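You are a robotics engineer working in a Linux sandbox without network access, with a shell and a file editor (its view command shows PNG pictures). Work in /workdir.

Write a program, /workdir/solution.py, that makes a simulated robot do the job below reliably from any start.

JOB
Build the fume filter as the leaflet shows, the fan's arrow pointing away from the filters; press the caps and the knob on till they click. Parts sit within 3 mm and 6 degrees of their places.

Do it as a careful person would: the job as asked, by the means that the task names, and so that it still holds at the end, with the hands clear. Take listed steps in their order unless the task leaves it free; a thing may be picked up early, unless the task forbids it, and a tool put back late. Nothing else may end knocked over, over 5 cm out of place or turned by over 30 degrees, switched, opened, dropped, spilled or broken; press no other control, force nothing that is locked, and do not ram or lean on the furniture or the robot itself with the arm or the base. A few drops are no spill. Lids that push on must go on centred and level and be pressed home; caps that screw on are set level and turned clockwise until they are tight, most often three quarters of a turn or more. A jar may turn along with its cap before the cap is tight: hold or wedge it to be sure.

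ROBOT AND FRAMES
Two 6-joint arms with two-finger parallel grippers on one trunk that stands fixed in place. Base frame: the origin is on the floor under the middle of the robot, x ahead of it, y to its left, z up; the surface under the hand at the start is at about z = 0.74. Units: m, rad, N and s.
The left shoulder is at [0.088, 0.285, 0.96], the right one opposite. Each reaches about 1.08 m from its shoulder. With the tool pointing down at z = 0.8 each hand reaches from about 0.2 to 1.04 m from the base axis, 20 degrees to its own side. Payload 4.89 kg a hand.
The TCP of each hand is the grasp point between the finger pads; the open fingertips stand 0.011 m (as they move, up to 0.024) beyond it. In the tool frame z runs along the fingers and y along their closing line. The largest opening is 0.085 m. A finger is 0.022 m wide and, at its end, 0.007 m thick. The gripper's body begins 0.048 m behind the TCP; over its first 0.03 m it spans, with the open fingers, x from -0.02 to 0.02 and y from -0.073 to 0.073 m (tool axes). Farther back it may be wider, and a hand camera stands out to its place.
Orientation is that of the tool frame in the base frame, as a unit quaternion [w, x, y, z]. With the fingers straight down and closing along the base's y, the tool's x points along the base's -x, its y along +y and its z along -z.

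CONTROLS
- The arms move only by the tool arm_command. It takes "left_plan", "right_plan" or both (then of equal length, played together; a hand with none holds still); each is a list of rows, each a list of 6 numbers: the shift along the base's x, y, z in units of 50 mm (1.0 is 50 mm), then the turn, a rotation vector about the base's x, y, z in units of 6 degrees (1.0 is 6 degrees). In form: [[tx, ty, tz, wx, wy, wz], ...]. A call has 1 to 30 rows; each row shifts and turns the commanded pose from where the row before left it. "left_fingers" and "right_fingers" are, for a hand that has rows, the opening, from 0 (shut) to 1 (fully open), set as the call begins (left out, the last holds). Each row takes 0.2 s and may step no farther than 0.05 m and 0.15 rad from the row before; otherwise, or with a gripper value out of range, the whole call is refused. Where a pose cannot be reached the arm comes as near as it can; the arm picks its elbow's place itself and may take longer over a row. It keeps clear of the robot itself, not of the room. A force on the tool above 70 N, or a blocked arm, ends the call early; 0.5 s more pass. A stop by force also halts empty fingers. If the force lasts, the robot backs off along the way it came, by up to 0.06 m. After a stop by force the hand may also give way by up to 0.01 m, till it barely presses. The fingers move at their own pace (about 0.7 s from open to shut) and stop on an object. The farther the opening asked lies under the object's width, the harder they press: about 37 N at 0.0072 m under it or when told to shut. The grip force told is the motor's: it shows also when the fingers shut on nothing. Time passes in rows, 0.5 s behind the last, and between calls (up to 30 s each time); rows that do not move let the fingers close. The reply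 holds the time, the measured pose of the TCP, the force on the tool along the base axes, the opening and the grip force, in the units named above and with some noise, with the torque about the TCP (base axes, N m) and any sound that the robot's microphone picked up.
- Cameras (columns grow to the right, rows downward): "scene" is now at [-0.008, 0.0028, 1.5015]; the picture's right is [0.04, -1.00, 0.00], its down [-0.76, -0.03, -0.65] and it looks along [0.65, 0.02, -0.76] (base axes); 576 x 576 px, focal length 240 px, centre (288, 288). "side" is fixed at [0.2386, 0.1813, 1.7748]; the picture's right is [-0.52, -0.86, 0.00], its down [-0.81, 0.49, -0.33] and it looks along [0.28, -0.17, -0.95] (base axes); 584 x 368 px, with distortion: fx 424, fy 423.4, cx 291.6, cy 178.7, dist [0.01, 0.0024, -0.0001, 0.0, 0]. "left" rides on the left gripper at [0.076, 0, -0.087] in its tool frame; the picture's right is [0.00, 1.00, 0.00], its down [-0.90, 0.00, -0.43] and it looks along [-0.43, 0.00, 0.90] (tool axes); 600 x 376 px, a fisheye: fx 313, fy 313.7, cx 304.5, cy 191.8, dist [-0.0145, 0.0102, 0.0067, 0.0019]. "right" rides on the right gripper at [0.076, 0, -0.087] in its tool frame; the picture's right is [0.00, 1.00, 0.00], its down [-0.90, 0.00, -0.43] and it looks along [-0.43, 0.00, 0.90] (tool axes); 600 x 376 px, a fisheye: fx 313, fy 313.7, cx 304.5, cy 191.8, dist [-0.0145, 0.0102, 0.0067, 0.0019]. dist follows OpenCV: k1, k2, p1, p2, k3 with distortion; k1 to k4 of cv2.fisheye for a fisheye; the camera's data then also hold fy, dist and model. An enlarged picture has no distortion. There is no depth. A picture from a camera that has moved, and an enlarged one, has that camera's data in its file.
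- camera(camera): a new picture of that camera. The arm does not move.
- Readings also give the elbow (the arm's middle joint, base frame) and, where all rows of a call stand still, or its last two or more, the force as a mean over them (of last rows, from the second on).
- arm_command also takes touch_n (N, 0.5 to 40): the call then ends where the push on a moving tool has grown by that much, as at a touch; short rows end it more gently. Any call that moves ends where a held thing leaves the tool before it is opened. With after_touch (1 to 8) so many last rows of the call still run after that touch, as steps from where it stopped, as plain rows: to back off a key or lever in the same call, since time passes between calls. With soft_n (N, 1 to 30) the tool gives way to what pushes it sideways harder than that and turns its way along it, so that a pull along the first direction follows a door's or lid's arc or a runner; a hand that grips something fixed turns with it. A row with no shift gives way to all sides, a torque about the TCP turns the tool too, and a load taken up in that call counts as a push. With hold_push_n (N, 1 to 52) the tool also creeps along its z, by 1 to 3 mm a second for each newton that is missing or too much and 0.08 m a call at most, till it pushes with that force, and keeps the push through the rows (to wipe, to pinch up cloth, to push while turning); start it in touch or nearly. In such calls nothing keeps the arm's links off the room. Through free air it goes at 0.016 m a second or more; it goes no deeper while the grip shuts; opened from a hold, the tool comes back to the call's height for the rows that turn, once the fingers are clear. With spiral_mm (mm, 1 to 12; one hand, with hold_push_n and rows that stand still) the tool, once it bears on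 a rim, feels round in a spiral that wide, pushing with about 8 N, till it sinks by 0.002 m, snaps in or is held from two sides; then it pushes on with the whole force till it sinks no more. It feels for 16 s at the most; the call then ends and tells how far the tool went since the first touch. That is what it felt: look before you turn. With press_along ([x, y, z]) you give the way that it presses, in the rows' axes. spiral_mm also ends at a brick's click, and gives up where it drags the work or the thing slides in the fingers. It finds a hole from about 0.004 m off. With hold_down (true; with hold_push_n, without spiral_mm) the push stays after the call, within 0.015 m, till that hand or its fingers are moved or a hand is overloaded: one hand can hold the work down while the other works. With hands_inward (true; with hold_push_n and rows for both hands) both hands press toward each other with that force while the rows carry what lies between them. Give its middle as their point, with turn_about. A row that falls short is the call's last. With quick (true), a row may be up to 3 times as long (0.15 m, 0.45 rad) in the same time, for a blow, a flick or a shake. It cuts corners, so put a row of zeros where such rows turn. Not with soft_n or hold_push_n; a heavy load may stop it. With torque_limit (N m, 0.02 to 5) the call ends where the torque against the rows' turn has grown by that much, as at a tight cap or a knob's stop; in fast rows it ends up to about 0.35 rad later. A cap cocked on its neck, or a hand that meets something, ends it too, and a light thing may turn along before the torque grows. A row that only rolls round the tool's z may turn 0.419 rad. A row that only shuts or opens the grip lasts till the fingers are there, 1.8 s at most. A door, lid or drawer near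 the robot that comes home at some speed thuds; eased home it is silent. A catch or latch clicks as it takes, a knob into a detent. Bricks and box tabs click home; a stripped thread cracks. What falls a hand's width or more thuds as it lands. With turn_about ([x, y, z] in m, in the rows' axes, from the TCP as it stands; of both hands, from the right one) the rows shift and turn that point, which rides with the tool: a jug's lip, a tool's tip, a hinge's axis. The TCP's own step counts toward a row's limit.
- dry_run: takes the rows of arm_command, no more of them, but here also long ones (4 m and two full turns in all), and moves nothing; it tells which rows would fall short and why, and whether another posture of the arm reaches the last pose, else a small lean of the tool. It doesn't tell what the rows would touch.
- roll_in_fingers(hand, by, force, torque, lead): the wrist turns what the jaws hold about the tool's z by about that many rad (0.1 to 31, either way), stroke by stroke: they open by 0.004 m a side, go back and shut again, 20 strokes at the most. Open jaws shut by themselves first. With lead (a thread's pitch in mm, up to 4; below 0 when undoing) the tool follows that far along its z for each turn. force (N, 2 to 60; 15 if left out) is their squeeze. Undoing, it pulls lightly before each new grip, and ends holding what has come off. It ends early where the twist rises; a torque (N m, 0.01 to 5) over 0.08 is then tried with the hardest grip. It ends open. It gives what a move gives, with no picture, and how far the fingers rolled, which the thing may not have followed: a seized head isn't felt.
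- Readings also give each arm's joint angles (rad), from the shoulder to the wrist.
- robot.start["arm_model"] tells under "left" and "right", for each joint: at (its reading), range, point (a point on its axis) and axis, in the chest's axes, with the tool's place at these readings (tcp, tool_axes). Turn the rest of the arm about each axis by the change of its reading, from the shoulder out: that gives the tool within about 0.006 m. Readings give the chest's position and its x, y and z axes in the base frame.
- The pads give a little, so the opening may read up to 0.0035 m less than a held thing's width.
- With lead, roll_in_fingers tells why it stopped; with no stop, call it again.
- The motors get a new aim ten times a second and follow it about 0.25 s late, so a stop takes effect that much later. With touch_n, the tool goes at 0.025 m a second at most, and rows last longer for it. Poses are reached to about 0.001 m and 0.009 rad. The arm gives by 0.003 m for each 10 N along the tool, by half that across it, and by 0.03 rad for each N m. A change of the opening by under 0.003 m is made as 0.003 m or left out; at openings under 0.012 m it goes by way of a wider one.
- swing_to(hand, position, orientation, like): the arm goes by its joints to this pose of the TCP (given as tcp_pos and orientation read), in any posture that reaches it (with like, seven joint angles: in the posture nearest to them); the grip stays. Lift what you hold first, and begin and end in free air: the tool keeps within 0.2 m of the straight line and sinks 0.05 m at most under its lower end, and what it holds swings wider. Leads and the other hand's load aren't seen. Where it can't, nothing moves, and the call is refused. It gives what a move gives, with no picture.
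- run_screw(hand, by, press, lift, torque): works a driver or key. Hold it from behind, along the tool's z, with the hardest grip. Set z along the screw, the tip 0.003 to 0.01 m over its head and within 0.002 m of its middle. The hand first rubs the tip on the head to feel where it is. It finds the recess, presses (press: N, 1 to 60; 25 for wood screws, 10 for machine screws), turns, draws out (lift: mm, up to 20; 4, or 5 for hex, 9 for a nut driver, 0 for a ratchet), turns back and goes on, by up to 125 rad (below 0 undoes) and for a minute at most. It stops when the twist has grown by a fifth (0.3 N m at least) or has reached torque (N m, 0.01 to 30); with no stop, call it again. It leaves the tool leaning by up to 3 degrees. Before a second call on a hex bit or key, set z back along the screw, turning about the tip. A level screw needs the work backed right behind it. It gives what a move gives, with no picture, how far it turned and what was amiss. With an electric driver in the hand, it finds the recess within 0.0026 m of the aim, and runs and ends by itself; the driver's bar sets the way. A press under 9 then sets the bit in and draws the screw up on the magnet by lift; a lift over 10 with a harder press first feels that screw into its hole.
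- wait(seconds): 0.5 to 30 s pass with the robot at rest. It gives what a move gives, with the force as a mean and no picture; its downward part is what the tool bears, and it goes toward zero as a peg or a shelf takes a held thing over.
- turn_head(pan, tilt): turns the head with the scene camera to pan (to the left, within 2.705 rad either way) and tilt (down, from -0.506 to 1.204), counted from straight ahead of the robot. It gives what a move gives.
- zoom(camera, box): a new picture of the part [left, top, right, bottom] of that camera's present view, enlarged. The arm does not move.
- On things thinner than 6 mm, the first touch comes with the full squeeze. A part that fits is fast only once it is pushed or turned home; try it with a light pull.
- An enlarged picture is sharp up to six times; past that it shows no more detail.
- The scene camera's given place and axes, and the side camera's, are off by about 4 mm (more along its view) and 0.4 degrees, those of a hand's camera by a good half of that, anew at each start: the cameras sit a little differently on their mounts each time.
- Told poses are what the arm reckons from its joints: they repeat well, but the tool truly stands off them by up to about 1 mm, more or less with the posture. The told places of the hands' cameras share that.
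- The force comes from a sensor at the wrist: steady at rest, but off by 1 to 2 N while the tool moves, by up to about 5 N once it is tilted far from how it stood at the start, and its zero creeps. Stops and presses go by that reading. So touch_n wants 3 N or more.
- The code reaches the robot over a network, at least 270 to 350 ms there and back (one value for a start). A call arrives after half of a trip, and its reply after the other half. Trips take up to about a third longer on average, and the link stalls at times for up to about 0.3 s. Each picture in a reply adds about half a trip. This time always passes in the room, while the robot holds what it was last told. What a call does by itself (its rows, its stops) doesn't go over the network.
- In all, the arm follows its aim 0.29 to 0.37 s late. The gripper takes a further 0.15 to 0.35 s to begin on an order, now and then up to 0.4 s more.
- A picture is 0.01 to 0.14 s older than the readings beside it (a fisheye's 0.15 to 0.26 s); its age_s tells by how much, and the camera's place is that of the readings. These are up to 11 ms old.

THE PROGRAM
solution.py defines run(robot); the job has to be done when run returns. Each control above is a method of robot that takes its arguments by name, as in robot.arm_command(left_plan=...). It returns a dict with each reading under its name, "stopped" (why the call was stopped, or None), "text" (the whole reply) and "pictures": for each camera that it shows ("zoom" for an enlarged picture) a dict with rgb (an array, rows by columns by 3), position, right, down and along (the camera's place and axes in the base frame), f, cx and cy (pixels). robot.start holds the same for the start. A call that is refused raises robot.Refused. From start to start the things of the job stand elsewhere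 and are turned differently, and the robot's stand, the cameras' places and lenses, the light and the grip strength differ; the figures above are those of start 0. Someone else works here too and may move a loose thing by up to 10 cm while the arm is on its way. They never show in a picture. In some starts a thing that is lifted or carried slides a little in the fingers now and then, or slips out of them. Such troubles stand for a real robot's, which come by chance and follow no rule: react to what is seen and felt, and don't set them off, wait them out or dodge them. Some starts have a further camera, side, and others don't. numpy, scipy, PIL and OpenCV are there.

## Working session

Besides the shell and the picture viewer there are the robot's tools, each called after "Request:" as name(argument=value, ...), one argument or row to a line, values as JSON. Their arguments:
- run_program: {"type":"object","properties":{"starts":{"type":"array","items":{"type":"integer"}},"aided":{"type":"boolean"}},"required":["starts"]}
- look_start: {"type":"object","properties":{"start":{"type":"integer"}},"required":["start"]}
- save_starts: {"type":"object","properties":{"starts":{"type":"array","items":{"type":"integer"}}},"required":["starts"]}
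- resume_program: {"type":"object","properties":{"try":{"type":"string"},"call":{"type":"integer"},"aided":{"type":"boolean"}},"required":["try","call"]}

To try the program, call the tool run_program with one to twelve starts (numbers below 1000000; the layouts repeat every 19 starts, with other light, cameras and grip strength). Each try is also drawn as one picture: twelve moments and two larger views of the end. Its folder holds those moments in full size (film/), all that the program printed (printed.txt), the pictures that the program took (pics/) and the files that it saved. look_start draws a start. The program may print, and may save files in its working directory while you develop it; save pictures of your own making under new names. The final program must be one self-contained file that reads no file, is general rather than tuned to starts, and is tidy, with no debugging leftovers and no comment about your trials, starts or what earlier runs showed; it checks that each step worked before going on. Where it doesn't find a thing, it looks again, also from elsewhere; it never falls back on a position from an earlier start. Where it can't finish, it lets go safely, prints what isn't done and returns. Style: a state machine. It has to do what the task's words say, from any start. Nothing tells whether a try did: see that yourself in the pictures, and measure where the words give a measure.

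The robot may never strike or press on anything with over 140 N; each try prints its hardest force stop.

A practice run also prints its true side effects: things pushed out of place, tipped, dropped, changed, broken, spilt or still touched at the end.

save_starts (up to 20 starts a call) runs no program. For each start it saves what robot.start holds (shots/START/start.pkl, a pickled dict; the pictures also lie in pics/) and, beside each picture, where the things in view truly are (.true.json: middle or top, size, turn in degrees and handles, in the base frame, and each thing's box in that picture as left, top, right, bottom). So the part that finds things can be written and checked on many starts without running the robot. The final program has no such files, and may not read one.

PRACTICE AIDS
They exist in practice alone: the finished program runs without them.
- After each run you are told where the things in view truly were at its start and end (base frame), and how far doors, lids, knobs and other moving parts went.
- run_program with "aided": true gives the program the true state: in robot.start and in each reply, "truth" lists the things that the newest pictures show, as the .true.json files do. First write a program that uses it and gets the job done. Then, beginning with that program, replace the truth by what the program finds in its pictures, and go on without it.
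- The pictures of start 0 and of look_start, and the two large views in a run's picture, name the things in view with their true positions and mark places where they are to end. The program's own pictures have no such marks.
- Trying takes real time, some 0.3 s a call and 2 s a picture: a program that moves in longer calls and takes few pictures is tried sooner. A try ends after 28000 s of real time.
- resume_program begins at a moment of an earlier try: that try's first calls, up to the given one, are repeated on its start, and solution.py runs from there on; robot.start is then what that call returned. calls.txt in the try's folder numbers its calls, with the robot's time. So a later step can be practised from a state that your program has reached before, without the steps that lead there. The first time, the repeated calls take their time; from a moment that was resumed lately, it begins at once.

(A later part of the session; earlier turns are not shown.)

View /workdir/pics/m.png

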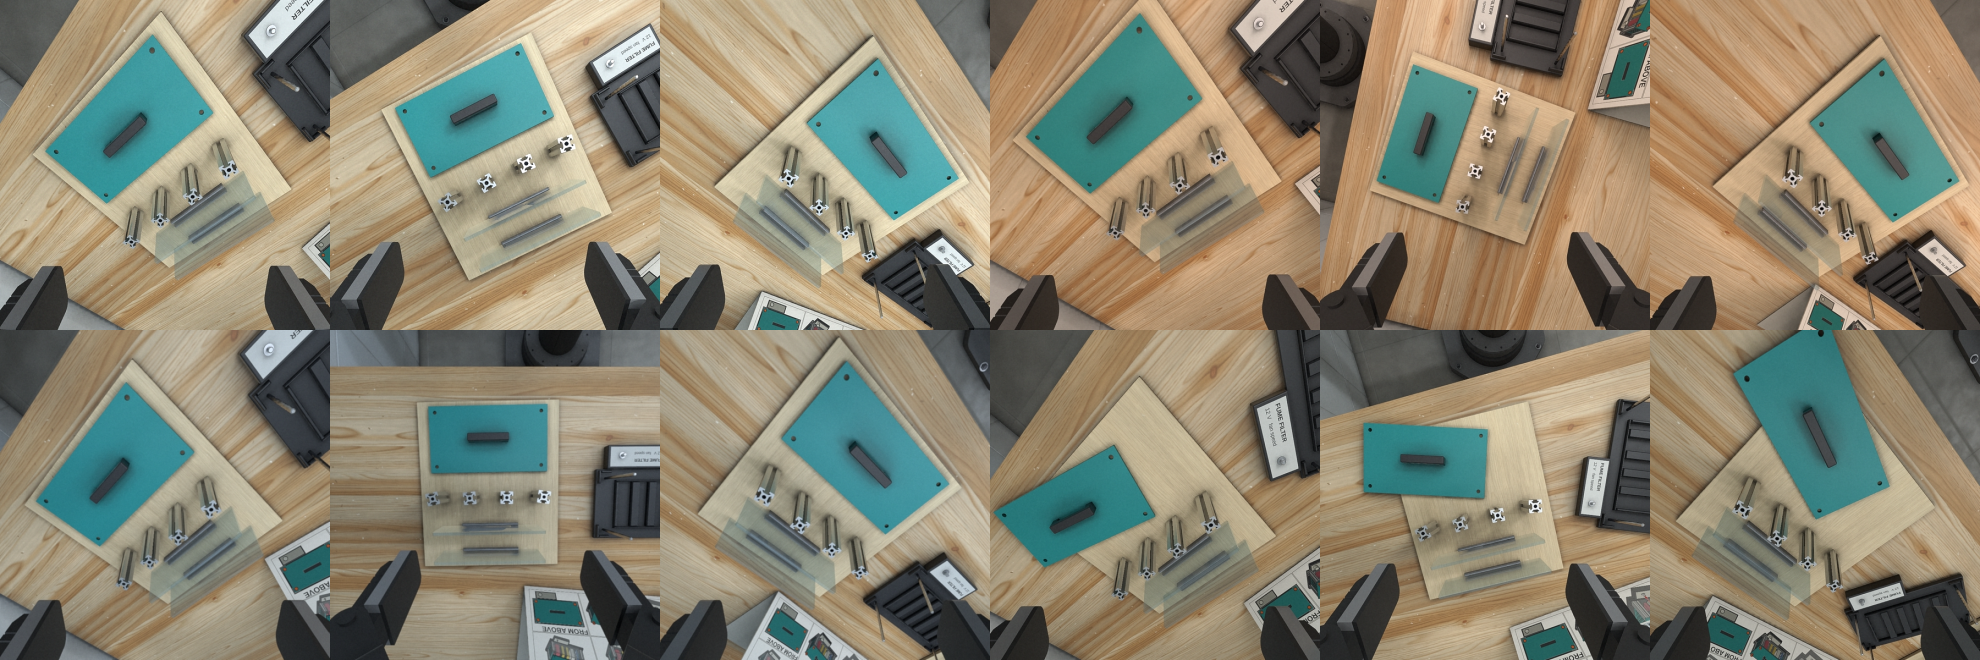

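```bash
cd /workdir && ls -la dev dev/src && cat dev/src/00_geometry.py dev/src/10_models.py
```

```text
dev:
total 76
drwxr-xr-x 3 agent agent 4096 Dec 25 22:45 .
drwxr-xr-x 7 agent agent 4096 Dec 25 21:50 ..
-rw-r--r-- 1 agent agent 2665 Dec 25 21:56 ba.py
-rw-r--r-- 1 agent agent  840 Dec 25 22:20 baseD.pkl
-rw-r--r-- 1 agent agent 1583 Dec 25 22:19 basefit.py
-rw-r--r-- 1 agent agent  184 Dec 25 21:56 cal004.npy
-rw-r--r-- 1 agent agent 2360 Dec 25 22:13 collect.py
-rw-r--r-- 1 agent agent 2209 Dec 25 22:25 collect2.py
-rw-r--r-- 1 agent agent 1529 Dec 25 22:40 collect3.py
-rw-r--r-- 1 agent agent 1481 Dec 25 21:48 explore_lib.py
-rw-r--r-- 1 agent agent 3575 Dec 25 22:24 lab.py
-rw-r--r-- 1 agent agent 1114 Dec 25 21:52 mont.py
-rw-r--r-- 1 agent agent 3636 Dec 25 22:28 partfit.py
-rwxr-xr-x 1 agent agent   66 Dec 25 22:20 py
-rw-r--r-- 1 agent agent 1128 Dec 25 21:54 reach.py
-rw-r--r-- 1 agent agent 1327 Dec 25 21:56 rect.py
drwxr-xr-x 2 agent agent 4096 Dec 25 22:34 src
-rw-r--r-- 1 agent agent  913 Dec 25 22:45 survey_test.py
-rw-r--r-- 1 agent agent  632 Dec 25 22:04 sw.py

dev/src:
total 52
drwxr-xr-x 2 agent agent  4096 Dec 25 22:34 .
drwxr-xr-x 3 agent agent  4096 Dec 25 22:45 ..
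-rw-r--r-- 1 agent agent  3227 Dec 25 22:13 00_geometry.py
-rw-r--r-- 1 agent agent  8739 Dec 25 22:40 10_models.py
-rw-r--r-- 1 agent agent 11049 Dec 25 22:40 20_vision.py
-rw-r--r-- 1 agent agent  4911 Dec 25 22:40 25_search.py
-rw-r--r-- 1 agent agent  7747 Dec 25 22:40 30_arm.py
"""Builds the fume filter: finds each part with the cameras, carries it to the base and checks that it sits."""
import itertools
from dataclasses import dataclass, field

import cv2
import numpy as np
from scipy.ndimage import gaussian_filter1d
from scipy.spatial.transform import Rotation

MM = 0.001
TABLE_Z = 0.74
TRAY = 9 * MM
X, Y, Z = np.eye(3)
DOWN = np.diag([-1.0, 1.0, -1.0])


# ---------------------------------------------------------------- geometry

def turn(vector):
    return Rotation.from_rotvec(vector).as_matrix()


def turn_of(R):
    return Rotation.from_matrix(R).as_rotvec()


def pose(p=(0, 0, 0), R=np.eye(3)):
    T = np.eye(4)
    T[:3, :3], T[:3, 3] = R, p
    return T


def inverse(T):
    return pose(-T[:3, :3].T @ T[:3, 3], T[:3, :3].T)


def apply(T, points):
    return np.asarray(points) @ T[:3, :3].T + T[:3, 3]


def shifted(T, d):
    return pose(T[:3, 3] + d, T[:3, :3])


def unit(v):
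    return v / np.maximum(np.linalg.norm(v, axis=-1, keepdims=True), 1e-12)


def wrap(angle):
    return (angle + np.pi) % (2 * np.pi) - np.pi


def heading(v):
    return np.arctan2(v[1], v[0])


def swing(a, b):
    """The shortest turn that takes direction a to direction b, as a rotation vector."""
    axis = np.cross(a, b)
    return unit(axis) * np.arctan2(np.linalg.norm(axis), a @ b)


def box(x0, x1, y0, y1, z0, z1):
    """A box from its limits in mm, as (pose, half sizes)."""
    low, high = np.array([x0, y0, z0]) * MM, np.array([x1, y1, z1]) * MM
    return pose((low + high) / 2), np.abs(high - low) / 2


def placed(T, boxes):
    return [(T @ B, half) for B, half in boxes]


def corners(boxes):
    signs = np.array(list(itertools.product((-1, 1), repeat=3)))
    return np.vstack([apply(B, signs * half) for B, half in boxes])


def skin(boxes, step):
    """Points spread over the surfaces of the boxes."""
    points = []
    for B, half in boxes:
        grid = np.stack(np.meshgrid(*[np.linspace(-h, h, int(2 * h / step) + 2) for h in half]), -1).reshape(-1, 3)
        points.append(apply(B, grid[(np.abs(grid) > half - 1e-6).any(1)]))
    return np.vstack(points)


def distance(points, boxes, far=0.03):
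    """The least distance from the points to the boxes (below 0 inside), up to far."""
    low, high = points.min(0), points.max(0)
    for B, half in boxes:
        extent = np.abs(B[:3, :3]) @ half + far
        if (B[:3, 3] + extent > low).all() and (B[:3, 3] - extent < high).all():
            q = np.abs((points - B[:3, 3]) @ B[:3, :3]) - half
            far = min(far, (np.linalg.norm(np.maximum(q, 0), axis=1) + np.minimum(q.max(1), 0)).min())
    return far


def hidden(points, eye, boxes, grow):
    """Which points lie behind one of the boxes (made larger by grow) as seen from the eye."""
    covered = np.zeros(len(points), bool)
    for B, half in boxes:
        origin = (eye - B[:3, 3]) @ B[:3, :3]
        if (np.abs(origin) < half + grow).all():
            continue
        ray = (points - eye) @ B[:3, :3] + 1e-12
        a, b = (-half - grow - origin) / ray, (half + grow - origin) / ray
        enter, leave = np.minimum(a, b).max(1), np.maximum(a, b).min(1)
        covered |= (enter < leave) & (leave > 0) & (enter < 1)
    return covered


# ---------------------------------------------------------------- models of the parts (mm)

# Colours as log(red / green), log(green / blue), their tolerance, and the least and most brightness.
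COLOURS = {"wood": (0.14, 0.23, 0.16, 60, 300), "black": (0.0, 0.0, 0.25, -50, 100),
           "white": (-0.02, 0.0, 0.13, 110, 400), "glass": (-0.03, 0.12, 0.25, 40, 300),
           "blue": (-0.4, -0.47, 0.36, 25, 300), "yellow": (0.15, 1.1, 0.55, 50, 300),
           "red": (0.97, -0.08, 0.45, 40, 300), "teal": (-0.85, 0.0, 0.5, 25, 300),
           "orange": (0.62, 0.56, 0.29, 60, 300)}
OWN = -1


# An edge sample is a row: its point, half its length, the normals of the two faces that meet there, the radius
# of the rounding, whether it gets darker (-1) or brighter (1) outward, and the colour on its inner side.

def edge(point, half, face, other, radius=0, shade=0, colour=None):
    return np.r_[point * MM, half * MM, face, other, radius * MM, shade, list(COLOURS).index(colour) if colour else OWN]


def straight(a, b, face, other, step=8, **looks):
    a, b = np.array(a, float), np.array(b, float)
    count = int(np.linalg.norm(b - a) / step) + 1
    return [edge(a + (b - a) * (i + 0.5) / count, (b - a) / count * 0.4, face, other, **looks) for i in range(count)]


def polygon(points, z, face=Z, **looks):
    """The edges along an anticlockwise line of points in a level face."""
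    return [row for a, b in zip(points, points[1:])
            for row in straight((*a, z), (*b, z), face, unit(np.cross([*np.subtract(b, a), 0], Z)), **looks)]


def frame(x0, x1, y0, y1, z, face=Z, radius=0, **looks):
    x0, x1, y0, y1 = x0 + radius, x1 - radius, y0 + radius, y1 - radius
    return polygon([(x0, y0), (x1, y0), (x1, y1), (x0, y1), (x0, y0)], z - radius * face[2], face, radius=radius, **looks)


def uprights(x, y, half, z0, z1, radius):
    """The upright edges of a square bar with rounded corners, which is round where radius is half."""
    return [row for a, b in itertools.product((-X, X), (-Y, Y)) for p in [np.array([x, y, 0]) + (half - radius) * (a + b)]
            for row in straight(p + z0 * Z, p + z1 * Z, a, b, radius=radius)]


def ring(x, y, z, radius, face=Z, count=8, **looks):
    around = [turn(Z * 2 * np.pi * (i + 0.5) / count) @ X for i in range(count)]
    return [edge(np.array([x, y, z]) + radius * d, np.cross(Z, d) * radius * 1.5 / count, face, d, **looks) for d in around]


def turned(edges, R):
    edges = np.array(edges)
    edges[:, :12] = (edges[:, :12].reshape(-1, 4, 3) @ R.T).reshape(-1, 12)
    return list(edges)


@dataclass(eq=False)
class Shape:
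    """A kind of part about its middle, z up. folds: how often it looks the same in a turn about z (0: round)."""
    name: str
    size: tuple
    colour: str
    boxes: list
    edges: np.ndarray
    folds: int
    reversible: bool = False

    def __post_init__(self):
        self.half = np.array(self.size) * MM / 2
        self.edges = np.array(self.edges)
        self.edges[self.edges[:, 14] == OWN, 14] = list(COLOURS).index(self.colour)


RODS = [(x, y) for x in (-100, 100) for y in (-50, 50)]
PLATE, POST_TOP, LID_TOP, ROD_TOP = 12, 94, 100, 108.2
SHAFT, COLLAR_TOP, SHAFT_TOP = (74, -92), 22, 31.5


def base_shape():
    edges = frame(-118, 118, -68, 68, PLATE, Z, 1.5) + frame(-118, 118, -68, 68, 0, -Z, 1.5)
    edges = [row for row in edges if not (row[1] < -60 * MM and -14 * MM < row[0] < 104 * MM)]
    edges += [row for row in frame(-10, 100, -112, -68, 20, Z, 1.5) if row[1] < -72 * MM]
    edges += frame(-5, 95, -108, -72, 20.3, shade=-1, colour="white")
    edges += ring(*SHAFT, SHAFT_TOP, 2.4) + ring(*SHAFT, COLLAR_TOP, 6, colour="white")
    boxes = [box(-117, 117, -67, 67, 0, PLATE - 1), box(-9, 99, -111, -69, 0, 19), box(-80, 80, -46, 46, 0, 19),
             box(SHAFT[0] - 2, SHAFT[0] + 2, SHAFT[1] - 2, SHAFT[1] + 2, 20, SHAFT_TOP - 1)]
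    for x, y in RODS:
        edges += uprights(x, y, 2.45, 30, 106, 2.45) + ring(x, y, ROD_TOP, 1.5)
        boxes.append(box(x - 1.8, x + 1.8, y - 1.8, y + 1.8, PLATE, ROD_TOP - 1))
    for x, s in itertools.product((-58.5, -20.5, 11.5, 43.5), (-1, 1)):
        edges += straight((x + 6 * s, -36, 20), (x + 6 * s, 36, 20), Z, s * X, 12, shade=-1)
    return Shape("base", (236, 136, 0), "black", boxes, edges, 1)


def leaflet_shape():
    """Known by the line where it stands on the table; it leans back from there."""
    edges = polygon([(0, 210), (0, -210)], 0) + polygon([(0, -210), (0, 210)], 0, colour="wood")
    boxes = placed(pose(R=turn(np.radians(29) * Y)), [box(-4, 60, -220, 220, 0, 310)])
    return Shape("leaflet", (30, 420, 0), "white", boxes, edges, 1)


def post_shape():
    side = polygon([(5.1, -2.8), (5.1, 2.8)], 41, step=3)
    for z, face in ((41, Z), (-41, -Z)):
        for line in ([(10, -8.7), (10, -3.5)], [(10, 3.5), (10, 8.7)], [(8.3, 3.1), (9.8, 3.1)], [(9.8, -3.1), (8.3, -3.1)],
                     [(5.6, 3.6), (7.2, 5.1)], [(7.2, -5.1), (5.6, -3.6)]):
            side += polygon(line, z, face, step=3)
    side += polygon([(5.1, -2.8), (5.1, 2.8)], -41, -Z, step=3)
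    for s in (-1, 1):
        side += straight((10, 3.1 * s, -41), (10, 3.1 * s, 41), X, -s * Y, 14)
    edges = [row for k in range(4) for row in turned(side, turn(k * np.pi / 2 * Z))] + uprights(0, 0, 10, -41, 41, 1.2)
    edges += ring(0, 0, 41, 2.85, shade=1, colour="black") + ring(0, 0, -41, 2.85, -Z, shade=1, colour="black")
    return Shape("post", (20, 20, 82), "white", [box(-9.7, 9.7, -9.7, 9.7, -41, 41)], edges, 4, True)


def slab_shape(name, size, colour, cut=0, marks=()):
    """A cassette or panel, thin along x; cut is how far its corners are cut off."""
    x, y, z = np.array(size) / 2
    edges = list(marks)
    for s, t in itertools.product((-1, 1), repeat=2):
        edges += straight((s * x, cut - y, t * z), (s * x, y - cut, t * z), t * Z, s * X)
        edges += straight((s * x, t * y, cut - z), (s * x, t * y, z - cut), t * Y, s * X)
        edges += straight((-x, s * (y - cut), t * z), (x, s * (y - cut), t * z), t * Z, unit(s * Y + t * Z * (cut > 0)), 2.4)
        if cut:
            edges += straight((-x, s * y, t * (z - cut)), (x, s * y, t * (z - cut)), s * Y, unit(s * Y + t * Z), 2.4)
    boxes = [box(-x, x, cut - y, y - cut, -z, z)] + [box(-x, x, -y, y, cut - z, z - cut)] * (cut > 0)
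    return Shape(name, size, colour, boxes, edges, 1 if marks else 2, not marks)


def lid_shape():
    edges = frame(-112, 112, -62, 62, -8) + frame(-112, 112, -62, 62, -14, -Z)
    edges += frame(-38, 38, -7, 7, 13.5, Z, 0.7, colour="black", step=4)
    edges += [row for x, y in RODS for row in ring(x, y, -8, 3.4, colour="black")]
    return Shape("lid", (224, 124, 28), "teal", [box(-112, 112, -62, 62, -14, -8), box(-37.5, 37.5, -6.5, 6.5, -8, 13)], edges, 2)


def button_shape(name, radius, height, colour):
    """A knurled cap or knob with a bevelled top."""
    h, inner = height / 2, radius * 0.68
    edges = ring(0, 0, h, radius - 1.35, count=16) + ring(0, 0, h - 1.6, radius - 0.15, count=24)
    edges += ring(0, 0, -h, radius - 0.15, -Z, 24) + uprights(0, 0, radius - 0.1, -h, h - 1.6, radius - 0.1)
    boxes = [B for a in (0, np.pi / 4) for B in placed(pose(R=turn(a * Z)), [box(-inner, inner, -inner, inner, -h, h)])]
    return Shape(name, (2 * radius, 2 * radius, height), colour, boxes, edges, 0)


ARROW = polygon([(-10, -5), (0, -5), (0, -13), (11, 0), (0, 13), (0, 5), (-10, 5), (-10, -5)], 40.2,
                step=4, shade=-1, colour="white")
BASE, LEAFLET, POST, LID = base_shape(), leaflet_shape(), post_shape(), lid_shape()
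SCREEN = slab_shape("dust screen", (10, 86, 80), "blue")
PLEATED = slab_shape("pleated filter", (22, 86, 80), "white")
CARBON = slab_shape("carbon cassette", (16, 86, 80), "yellow")
FAN = slab_shape("fan", (25, 86, 80), "red", marks=ARROW)
GRILLE = slab_shape("end grille", (5, 88, 81), "teal", 2)
WINDOW = slab_shape("side window", (5, 188, 81), "glass", 2)
CAP = button_shape("cap", 8, 14, "orange")
KNOB = button_shape("knob", 10.9, 17, "white")


def place(x, y, z, across=False):
    return pose(np.array([x, y, z]) * MM, turn(across * np.pi / 2 * Z))


# The leaflet's steps: each part and where its middle belongs on the base.
STEPS = ([(POST, place(x, y, PLATE + 41)) for x, y in RODS]
         + [(shape, place(x, 0, PLATE + 40))
            for shape, x in ((SCREEN, -71.5), (PLEATED, -39.5), (CARBON, -4.5), (CARBON, 27.5), (FAN, 64))]
         + [(GRILLE, place(x, 0, PLATE + 40.5)) for x in (-100, 100)]
         + [(WINDOW, place(0, y, PLATE + 40.5, across=True)) for y in (-50, 50)]
         + [(LID, place(0, 0, POST_TOP + 14))]
         + [(CAP, place(x, y, LID_TOP + 7)) for x, y in RODS]
         + [(KNOB, place(*SHAFT, COLLAR_TOP + 8.5))])
```

```bash
cd /workdir && cat dev/src/20_vision.py dev/src/25_search.py
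```

```text
# ---------------------------------------------------------------- pictures

def camera_pose(data):
    u, _, v = np.linalg.svd(np.array([data["right"], data["down"], data["along"]]).T)
    return pose(data["position"], u @ v)


def square_around(pixels, width, height):
    """A square zoom box around the pixels, inside the picture."""
    pixels = np.clip(pixels, 0, [width, height])
    low, high = pixels.min(0), pixels.max(0)
    side = int(np.clip((high - low).max() + 10, 60, height))
    left, top = np.clip((low + high - side) / 2, 0, [width - side, height - side]).astype(int).tolist()
    return [left, top, left + side, top + side]


def chroma(rgb):
    log = np.log(rgb + 10)
    return log[..., 0] - log[..., 1], log[..., 1] - log[..., 2]


class Picture:
    """An enlarged (pinhole) picture, its camera, and the boxes of the gripper that stands in it."""

    def __init__(self, data, camera, blockers):
        self.rgb = data["rgb"].astype(np.float32)
        self.told, self.camera, self.blockers = camera_pose(data), camera, blockers
        self.f, self.centre = data["f"], np.array([data["cx"], data["cy"]]) - 0.5
        small = cv2.resize(self.rgb, (60, 60), interpolation=cv2.INTER_AREA)
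        u, v = chroma(small[self.likeness(small, "wood") > 0.3])
        self.green = np.percentile(0.7 * v - u, 40) if len(u) > 100 else 0.02

    @property
    def pose(self):
        return self.told @ self.camera.correction

    def project(self, points):
        local = apply(inverse(self.pose), points)
        return self.f * local[..., :2] / np.maximum(local[..., 2:], 1e-3) + self.centre

    def holds(self, pixels, border=3):
        return ((pixels > border) & (pixels < np.array(self.rgb.shape[1::-1]) - 1 - border)).all(-1)

    def shows(self, points, others=()):
        seen = self.holds(self.project(points), 8)
        seen[seen] = ~hidden(points[seen], self.pose[:3, 3], self.blockers + list(others), 1 * MM)
        return seen

    def sample(self, pixels):
        return cv2.remap(self.rgb, pixels.astype(np.float32), None, cv2.INTER_LINEAR, borderMode=cv2.BORDER_REPLICATE)

    def likeness(self, rgb, colour):
        """From 0 to 1, how well pixels have a colour. Glass is known by being greener than the wood."""
        u0, v0, tolerance, darkest, brightest = COLOURS[colour]
        (u, v), level = chroma(rgb), np.maximum(np.maximum(rgb[..., 0], rgb[..., 1]), rgb[..., 2])
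        off = ((u - u0) ** 2 + (v - v0) ** 2) / tolerance ** 2
        like = np.clip(np.minimum(level - darkest, brightest - level) / 30 + 0.5, 0, 1) / (1 + off * off)
        return like * np.clip((0.7 * v - u - self.green - 0.015) / 0.045, 0, 1) if colour == "glass" else like

    def flattened(self, origin, step, size, others):
        """The picture laid on a level grid that begins at origin, and where on the grid it has a free view."""
        C, side = self.pose, len(self.rgb)
        K = np.array([[self.f, 0, self.centre[0]], [0, self.f, self.centre[1]], [0, 0, 1]])
        H = K @ C[:3, :3].T @ np.c_[step * X, step * Y, origin - C[:3, 3]]
        grid = np.mgrid[3:side:6, 3:side:6][::-1].reshape(2, -1).T
        rays = unit(np.c_[grid, np.ones(len(grid))] @ np.linalg.inv(K).T @ C[:3, :3].T)
        points = C[:3, 3] + rays * (origin[2] - C[2, 3]) / np.minimum(rays[:, 2:], -0.1)
        free = ~hidden(points, C[:3, 3], self.blockers + list(others), 0) & (rays[:, 2] < -0.35)
        free = cv2.resize(free.reshape(side // 6, -1).astype(np.float32), (side, side))
        rgb, free = (cv2.warpPerspective(layer, H, size, flags=cv2.INTER_LINEAR | cv2.WARP_INVERSE_MAP)
                     for layer in (self.rgb, free))
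        return rgb, cv2.erode(free, np.ones((3, 3))) > 0.9


def outline(shape, T, picture, others=()):
    """The edges of a shape that the picture should show: points, half lengths, outward directions, which are rims."""
    R, eye, edges = T[:3, :3], picture.pose[:3, 3], shape.edges
    points, along, face, other = apply(T, edges[:, :3]), edges[:, 3:6] @ R.T, edges[:, 6:9] @ R.T, edges[:, 9:12] @ R.T
    ray = unit(points - eye)
    a, b = -(face * ray).sum(1), -(other * ray).sum(1)
    out = unit(np.cross(along, ray))
    out *= np.where((out * (other - 0.01 * face)).sum(1) < 0, -1, 1)[:, None]
    points, marked = points + edges[:, 12:13] * out, edges[:, 13] != 0
    keep = np.where(marked, a > 0.1, (a * b < 0) | (edges[:, 12] == 0) & (np.minimum(a, b) > 0.12))
    keep &= np.abs((unit(along) * ray).sum(1)) < 0.985
    keep[keep] = picture.shows(points[keep], others)
    keep[keep] = ~hidden(points[keep], eye, placed(T, shape.boxes), -0.3 * MM)
    return points[keep], along[keep], out[keep], ((a * b < 0) & ~marked)[keep], keep


CHANNELS = np.array([[0.33, 0.34, 0.33], [0.8, -0.8, 0], [0.5, 0.5, -1.0]], np.float32).T


def probe(shape, T, picture, others, doubt):
    """Cuts across a shape's expected edges as far as its pose is in doubt.

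    For each cut: how a step of the pose and of the camera moves it, the offsets (px) and weights
    of the clearest edges found on it, and the picture's scale there.
    """
    points, along, out, rim, keep = outline(shape, T, picture, others)
    if not len(points):
        return np.zeros((0, 12)), np.zeros((0, 6)), np.zeros((0, 6)), np.zeros(0)
    pixels, C = picture.project(points), picture.pose
    tangent = picture.project(points + along) - pixels
    normal = unit(tangent)[:, ::-1] * [1, -1]
    normal *= np.sign(((picture.project(points + MM * out) - pixels) * normal).sum(1))[:, None]
    local = apply(inverse(C), points)
    scale = picture.f / local[:, 2]
    pull = np.c_[normal, -(normal * local[:, :2]).sum(1) / local[:, 2]] * scale[:, None]
    J = np.c_[pull @ C[:3, :3].T, np.cross(points - T[:3, 3], pull @ C[:3, :3].T), -pull, -np.cross(local, pull)]
    half = int(min(2.5 * np.linalg.norm(J[:, :6] @ doubt, axis=1).max(), 90)) + 7
    cut = pixels[:, None] + np.arange(-half, half + 1)[:, None] * normal[:, None]
    rgb = sum(picture.sample(cut + s * tangent[:, None]) for s in np.linspace(-1, 1, 5)) / 5
    light = (rgb / 255) ** 2.2
    slope = gaussian_filter1d(light @ CHANNELS, 1.2, axis=1, order=1)
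    strength = np.linalg.norm(slope, axis=2)
    a, b, c = strength[:, :-2], strength[:, 1:-1], strength[:, 2:]
    contrast = strength / (gaussian_filter1d(light.mean(2), 2.0, axis=1) + 0.01) ** 0.8
    contrast *= (slope[..., 0] * shape.edges[keep, 13:14] >= 0) * picture.holds(cut)
    contrast = contrast[:, 1:-1] * (b > a) * (b >= c)
    like = picture.likeness(gaussian_filter1d(rgb, 1.0, axis=1), shape.colour)
    like = np.pad(like, ((0, 0), (3, 3)), "edge")
    leaving = 0.2 + np.maximum(like[:, :-8] - like[:, 8:], 0) * rim[:, None]
    offsets = np.arange(1 - half, half) + np.clip(0.5 * (a - c) / np.minimum(a - 2 * b + c, -1e-9), -0.5, 0.5)
    merit = contrast ** 0.3 * leaving ** 0.6
    best = np.argsort(-merit / (1 + 0.3 * np.abs(offsets) / half), axis=1)[:, :6]
    weights = (1 - 1 / (1 + (contrast / 0.025) ** 2)) * merit / (merit.max(1, keepdims=True) + 1e-9)
    return J, np.take_along_axis(offsets, best, 1), np.take_along_axis(weights, best, 1), scale


def joined(cuts):
    return [np.concatenate(column) for column in zip(*cuts)]


def search(cuts, doubt):
    """The step within the doubt that puts the most cuts on edges, found by narrowing random draws."""
    J, offsets, weights, _ = (column[::len(cuts[0]) // 500 + 1] for column in cuts)
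    J, rng, grid = J[:, :6] @ doubt, np.random.default_rng(0), np.arange(-100, 100.1, 0.5)
    draws = rng.normal(size=(2500, 6)) * 1.2
    for shrink in (0.35, 0.2, 0.12, 0.07, 0.04):
        width = np.hypot(0.8, shrink * np.linalg.norm(J, axis=1))[:, None, None]
        table = (weights[..., None] / (1 + ((grid - offsets[..., None]) / width) ** 2) ** 2).max(1)
        places = np.clip(2 * draws @ J.T + 200.5, 0, 400).astype(int)
        score = table[np.arange(len(J)), places].mean(1) - 0.003 * (draws ** 2).sum(1)
        best = draws[np.argsort(-score)[:40]]
        draws = np.vstack([best, np.repeat(best, 25, axis=0) + rng.normal(size=(1000, 6)) * shrink])
    return doubt @ best[0]


def solve(cuts, expected, width, stiffness, gone):
    """Robust least squares for the step that puts the cuts on their edges; gives it and how well each cut agrees."""
    J, offsets, weights, scale = cuts
    J, rows = J[:, :len(gone)], np.arange(len(J))
    for _ in range(4):
        agree = weights / (1 + ((offsets - expected[:, None]) / np.hypot(1.2, width * scale)[:, None]) ** 2) ** 2
        best = agree.argmax(1)
        w = agree[rows, best] / np.hypot(0.8, 0.3 * MM * scale) ** 2
        step = np.linalg.solve(J.T @ (J * w[:, None]) + stiffness, J.T @ (w * offsets[rows, best]) - stiffness @ gone)
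        expected = J @ step
    return step, agree[rows, best]


def nudged(T, step):
    return pose(T[:3, 3] + step[:3], turn(step[3:]) @ T[:3, :3])


def difference(A, B):
    return np.r_[A[:3, 3] - B[:3, 3], turn_of(A[:3, :3] @ B[:3, :3].T)]


def fit(shape, start, pictures, spread, others=(), axes=np.eye(3)):
    """Moves a shape till its edges lie on those of the pictures; gives its pose and the share of edges borne out.

    spread tells how far the start may be off: three shifts in mm and three turns in degrees, along the axes.
    """
    doubt = np.kron(np.eye(2), axes) * np.r_[np.array(spread[:3]) * MM, np.radians(spread[3:])]
    stiffness, T = np.linalg.inv(doubt @ doubt.T), start
    for share, width in ((1, None), (0.3, None), (0.1, 0.8), (0.05, 0.5), (0.02, 0.4)):
        cuts = joined([probe(shape, T, picture, others, doubt * share) for picture in pictures])
        if len(cuts[0]) < 6:
            return start, 0.0
        if width is None:
            T = nudged(T, search(cuts, doubt * share))
        else:
            step, agree = solve(cuts, np.zeros(len(cuts[0])), width * MM, stiffness, difference(T, start))
            T = nudged(T, step)
    return T, float(agree.mean())


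def calibrate(camera, pictures, T, doubt):
    """Fits the camera's mounting together with the base's pose, which is known within doubt (mm, degrees)."""
    seen = [fit(BASE, T, [picture], (5, 5, 3, 0.3, 0.3, 1.5)) for picture in pictures]
    sigma = np.r_[np.array(doubt[:3]) * MM, np.radians(doubt[3:]), [3 * MM] * 3, [0.006] * 3]
    kept = [(picture, own) for picture, (own, support) in zip(pictures, seen) if support > 0.3]
    for width in (1.0, 0.6, 0.4, 0.4) if kept else ():
        cuts = [probe(BASE, own, picture, (), np.zeros((6, 6))) for picture, own in kept]
        ahead = np.concatenate([cut[0][:, :6] @ difference(own, T) for cut, (_, own) in zip(cuts, kept)])
        cuts = joined(cuts)
        cuts[1] += ahead[:, None]
        gone = np.r_[np.zeros(6), difference(camera.correction, np.eye(4))]
        step, _ = solve(cuts, ahead, width * MM, np.diag(sigma ** -2.0), gone)
        T, camera.correction = nudged(T, step[:6]), camera.correction @ nudged(np.eye(4), step[6:])
        kept = [(picture, T) for picture, _ in kept]
    return T, len(kept)


# ---------------------------------------------------------------- finding things

def upper_face(shape, R):
    """For a shape that rests turned by R: the level of its upper face and the edges around that face."""
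    edges = np.array(turned(shape.edges, R))
    swap = edges[:, 11] > 0.9
    edges[swap, 6:12] = edges[swap][:, [9, 10, 11, 6, 7, 8]]
    edges = edges[edges[:, 8] > 0.9]
    edges[:, :3] += edges[:, 12:13] * (edges[:, 6:9] + edges[:, 9:12])
    level = np.median(edges[:, 2])
    edges = edges[np.abs(edges[:, 2] - level) < 9 * MM]
    edges[:, 9:12] = unit(edges[:, 9:12] * [1, 1, 0])
    return level, edges, edges[:, :3] - (0.9 if shape is POST else 2.2) * MM * edges[:, 9:12]


def tint(shape, T, pictures, others=()):
    """How well the pictures show a shape's colours on its upper face."""
    up = T[2, :3] * (np.abs(T[2, :3]) == np.abs(T[2, :3]).max())
    R = turn(swing(unit(up), Z)) if up[2] >= 0 else turn(np.pi * X)
    _, edges, spots = upper_face(shape, R)
    spots, values = apply(T, spots @ R), []
    for picture in pictures:
        seen, rgb = picture.shows(spots, others), picture.sample(picture.project(spots)[None])[0]
        values += [picture.likeness(rgb[seen & (edges[:, 14] == i)], colour) for i, colour in enumerate(COLOURS)]
    values = np.concatenate(values)
    return float(values.mean()) if len(values) > 5 else 0.0


def likely_places(shape, R, floor, pictures, low, high, others=(), count=6):
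    """The poses on a floor, turned by R and any yaw, where the pictures best show a shape's upper face."""
    level, edges, spots = upper_face(shape, R)
    middle = floor + np.abs(R[2]) @ shape.half
    step = (2.5 if np.ptp(spots[:, :2], axis=0).prod() > 0.01 or shape is LEAFLET else 1.25) * MM
    radius = np.linalg.norm(spots[:, :2], axis=1).max() + 6 * step
    origin, size = np.r_[np.array(low) - radius, middle + level], tuple(((np.subtract(high, low) + 2 * radius) / step).astype(int))
    colours = np.unique(edges[:, 14]).astype(int)
    layers, views = np.zeros((size[1], size[0], 2 + len(colours)), np.float32), np.full(size[::-1], 0.01, np.float32)
    for picture in pictures:
        rgb, free = picture.flattened(origin, step, size, others)
        if not free.any():
            continue
        x, y, width, height = cv2.boundingRect(free.astype(np.uint8))
        part = np.s_[y:y + height, x:x + width]
        log = cv2.GaussianBlur(np.log(rgb[part] + 25) @ (CHANNELS * np.float32([1, 2, 2])), (0, 0), 0.7)
        gx, gy = cv2.Sobel(log, -1, 1, 0, scale=1 / 8), cv2.Sobel(log, -1, 0, 1, scale=1 / 8)
        xx, yy, xy = (cv2.transform(product, np.ones((1, 3))) for product in (gx * gx, gy * gy, gx * gy))
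        energy = xx + yy + 0.03 ** 2
        smooth = cv2.GaussianBlur(rgb[part], (0, 0), 0.6)
        found = [(xx - yy) / energy, 2 * xy / energy] + [picture.likeness(smooth, list(COLOURS)[i]) for i in colours]
        layers[part] += np.dstack(found) * free[part][..., None]
        views[part] += free[part]
    layers /= views[..., None]
    own = layers[..., 2 + list(colours).index(list(COLOURS).index(shape.colour))]
    span = int(np.ptp(spots[:, :2], axis=0).min() / step) + 3
    seeds = cv2.blur(own ** 2, (span, span)) > 0.08
    rim = int(radius / step) + 1
    seeds[:rim], seeds[-rim:], seeds[:, :rim], seeds[:, -rim:] = False, False, False, False
    seeds = np.flatnonzero(seeds)
    if not len(seeds):
        return []
    edges, spots = edges[::len(edges) // 70 + 1], spots[::len(edges) // 70 + 1]
    layer, flat = 2 + np.searchsorted(colours, edges[:, 14]), layers.reshape(-1, layers.shape[2])
    folds = shape.folds if abs(R[2, 2]) > 0.9 else 2 if shape.reversible else 1
    yaws = np.arange(0, 2 * np.pi / folds, 2.2 * step / radius) if folds else [0.0]
    scores = np.zeros((len(yaws), len(seeds)))
    for k, yaw in enumerate(yaws):
        on, inside, outside = (np.round(points @ turn(yaw * Z).T / step).astype(int) @ [1, size[0], 0]
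                               for points in (edges[:, :3], spots, edges[:, :3] + 2.5 * step * edges[:, 9:12]))
        hopeful = np.flatnonzero(flat[seeds[:, None] + inside[::6], layer[::6]].mean(1) > 0.3)
        angle, places = 2 * (np.arctan2(edges[:, 10], edges[:, 9]) + yaw), seeds[hopeful, None]
        sharp = np.maximum(flat[places + on, 0] * np.cos(angle) + flat[places + on, 1] * np.sin(angle), 0)
        scores[k, hopeful] = (np.sqrt(sharp) * flat[places + inside, layer] * (1 - 0.7 * flat[places + outside, layer] ** 2)).mean(1)
    points = origin + np.c_[seeds % size[0], seeds // size[0], 0 * seeds] * step - level * Z
    best, which, poses = scores.max(0), scores.argmax(0), []
    while len(poses) < count and best.max() > 0.1:
        i = best.argmax()
        poses.append((best[i], pose(points[i], turn(yaws[which[i]] * Z) @ R)))
        best[np.linalg.norm(points - points[i], axis=1) < max(radius / 2, 12 * MM)] = 0
    return poses
```

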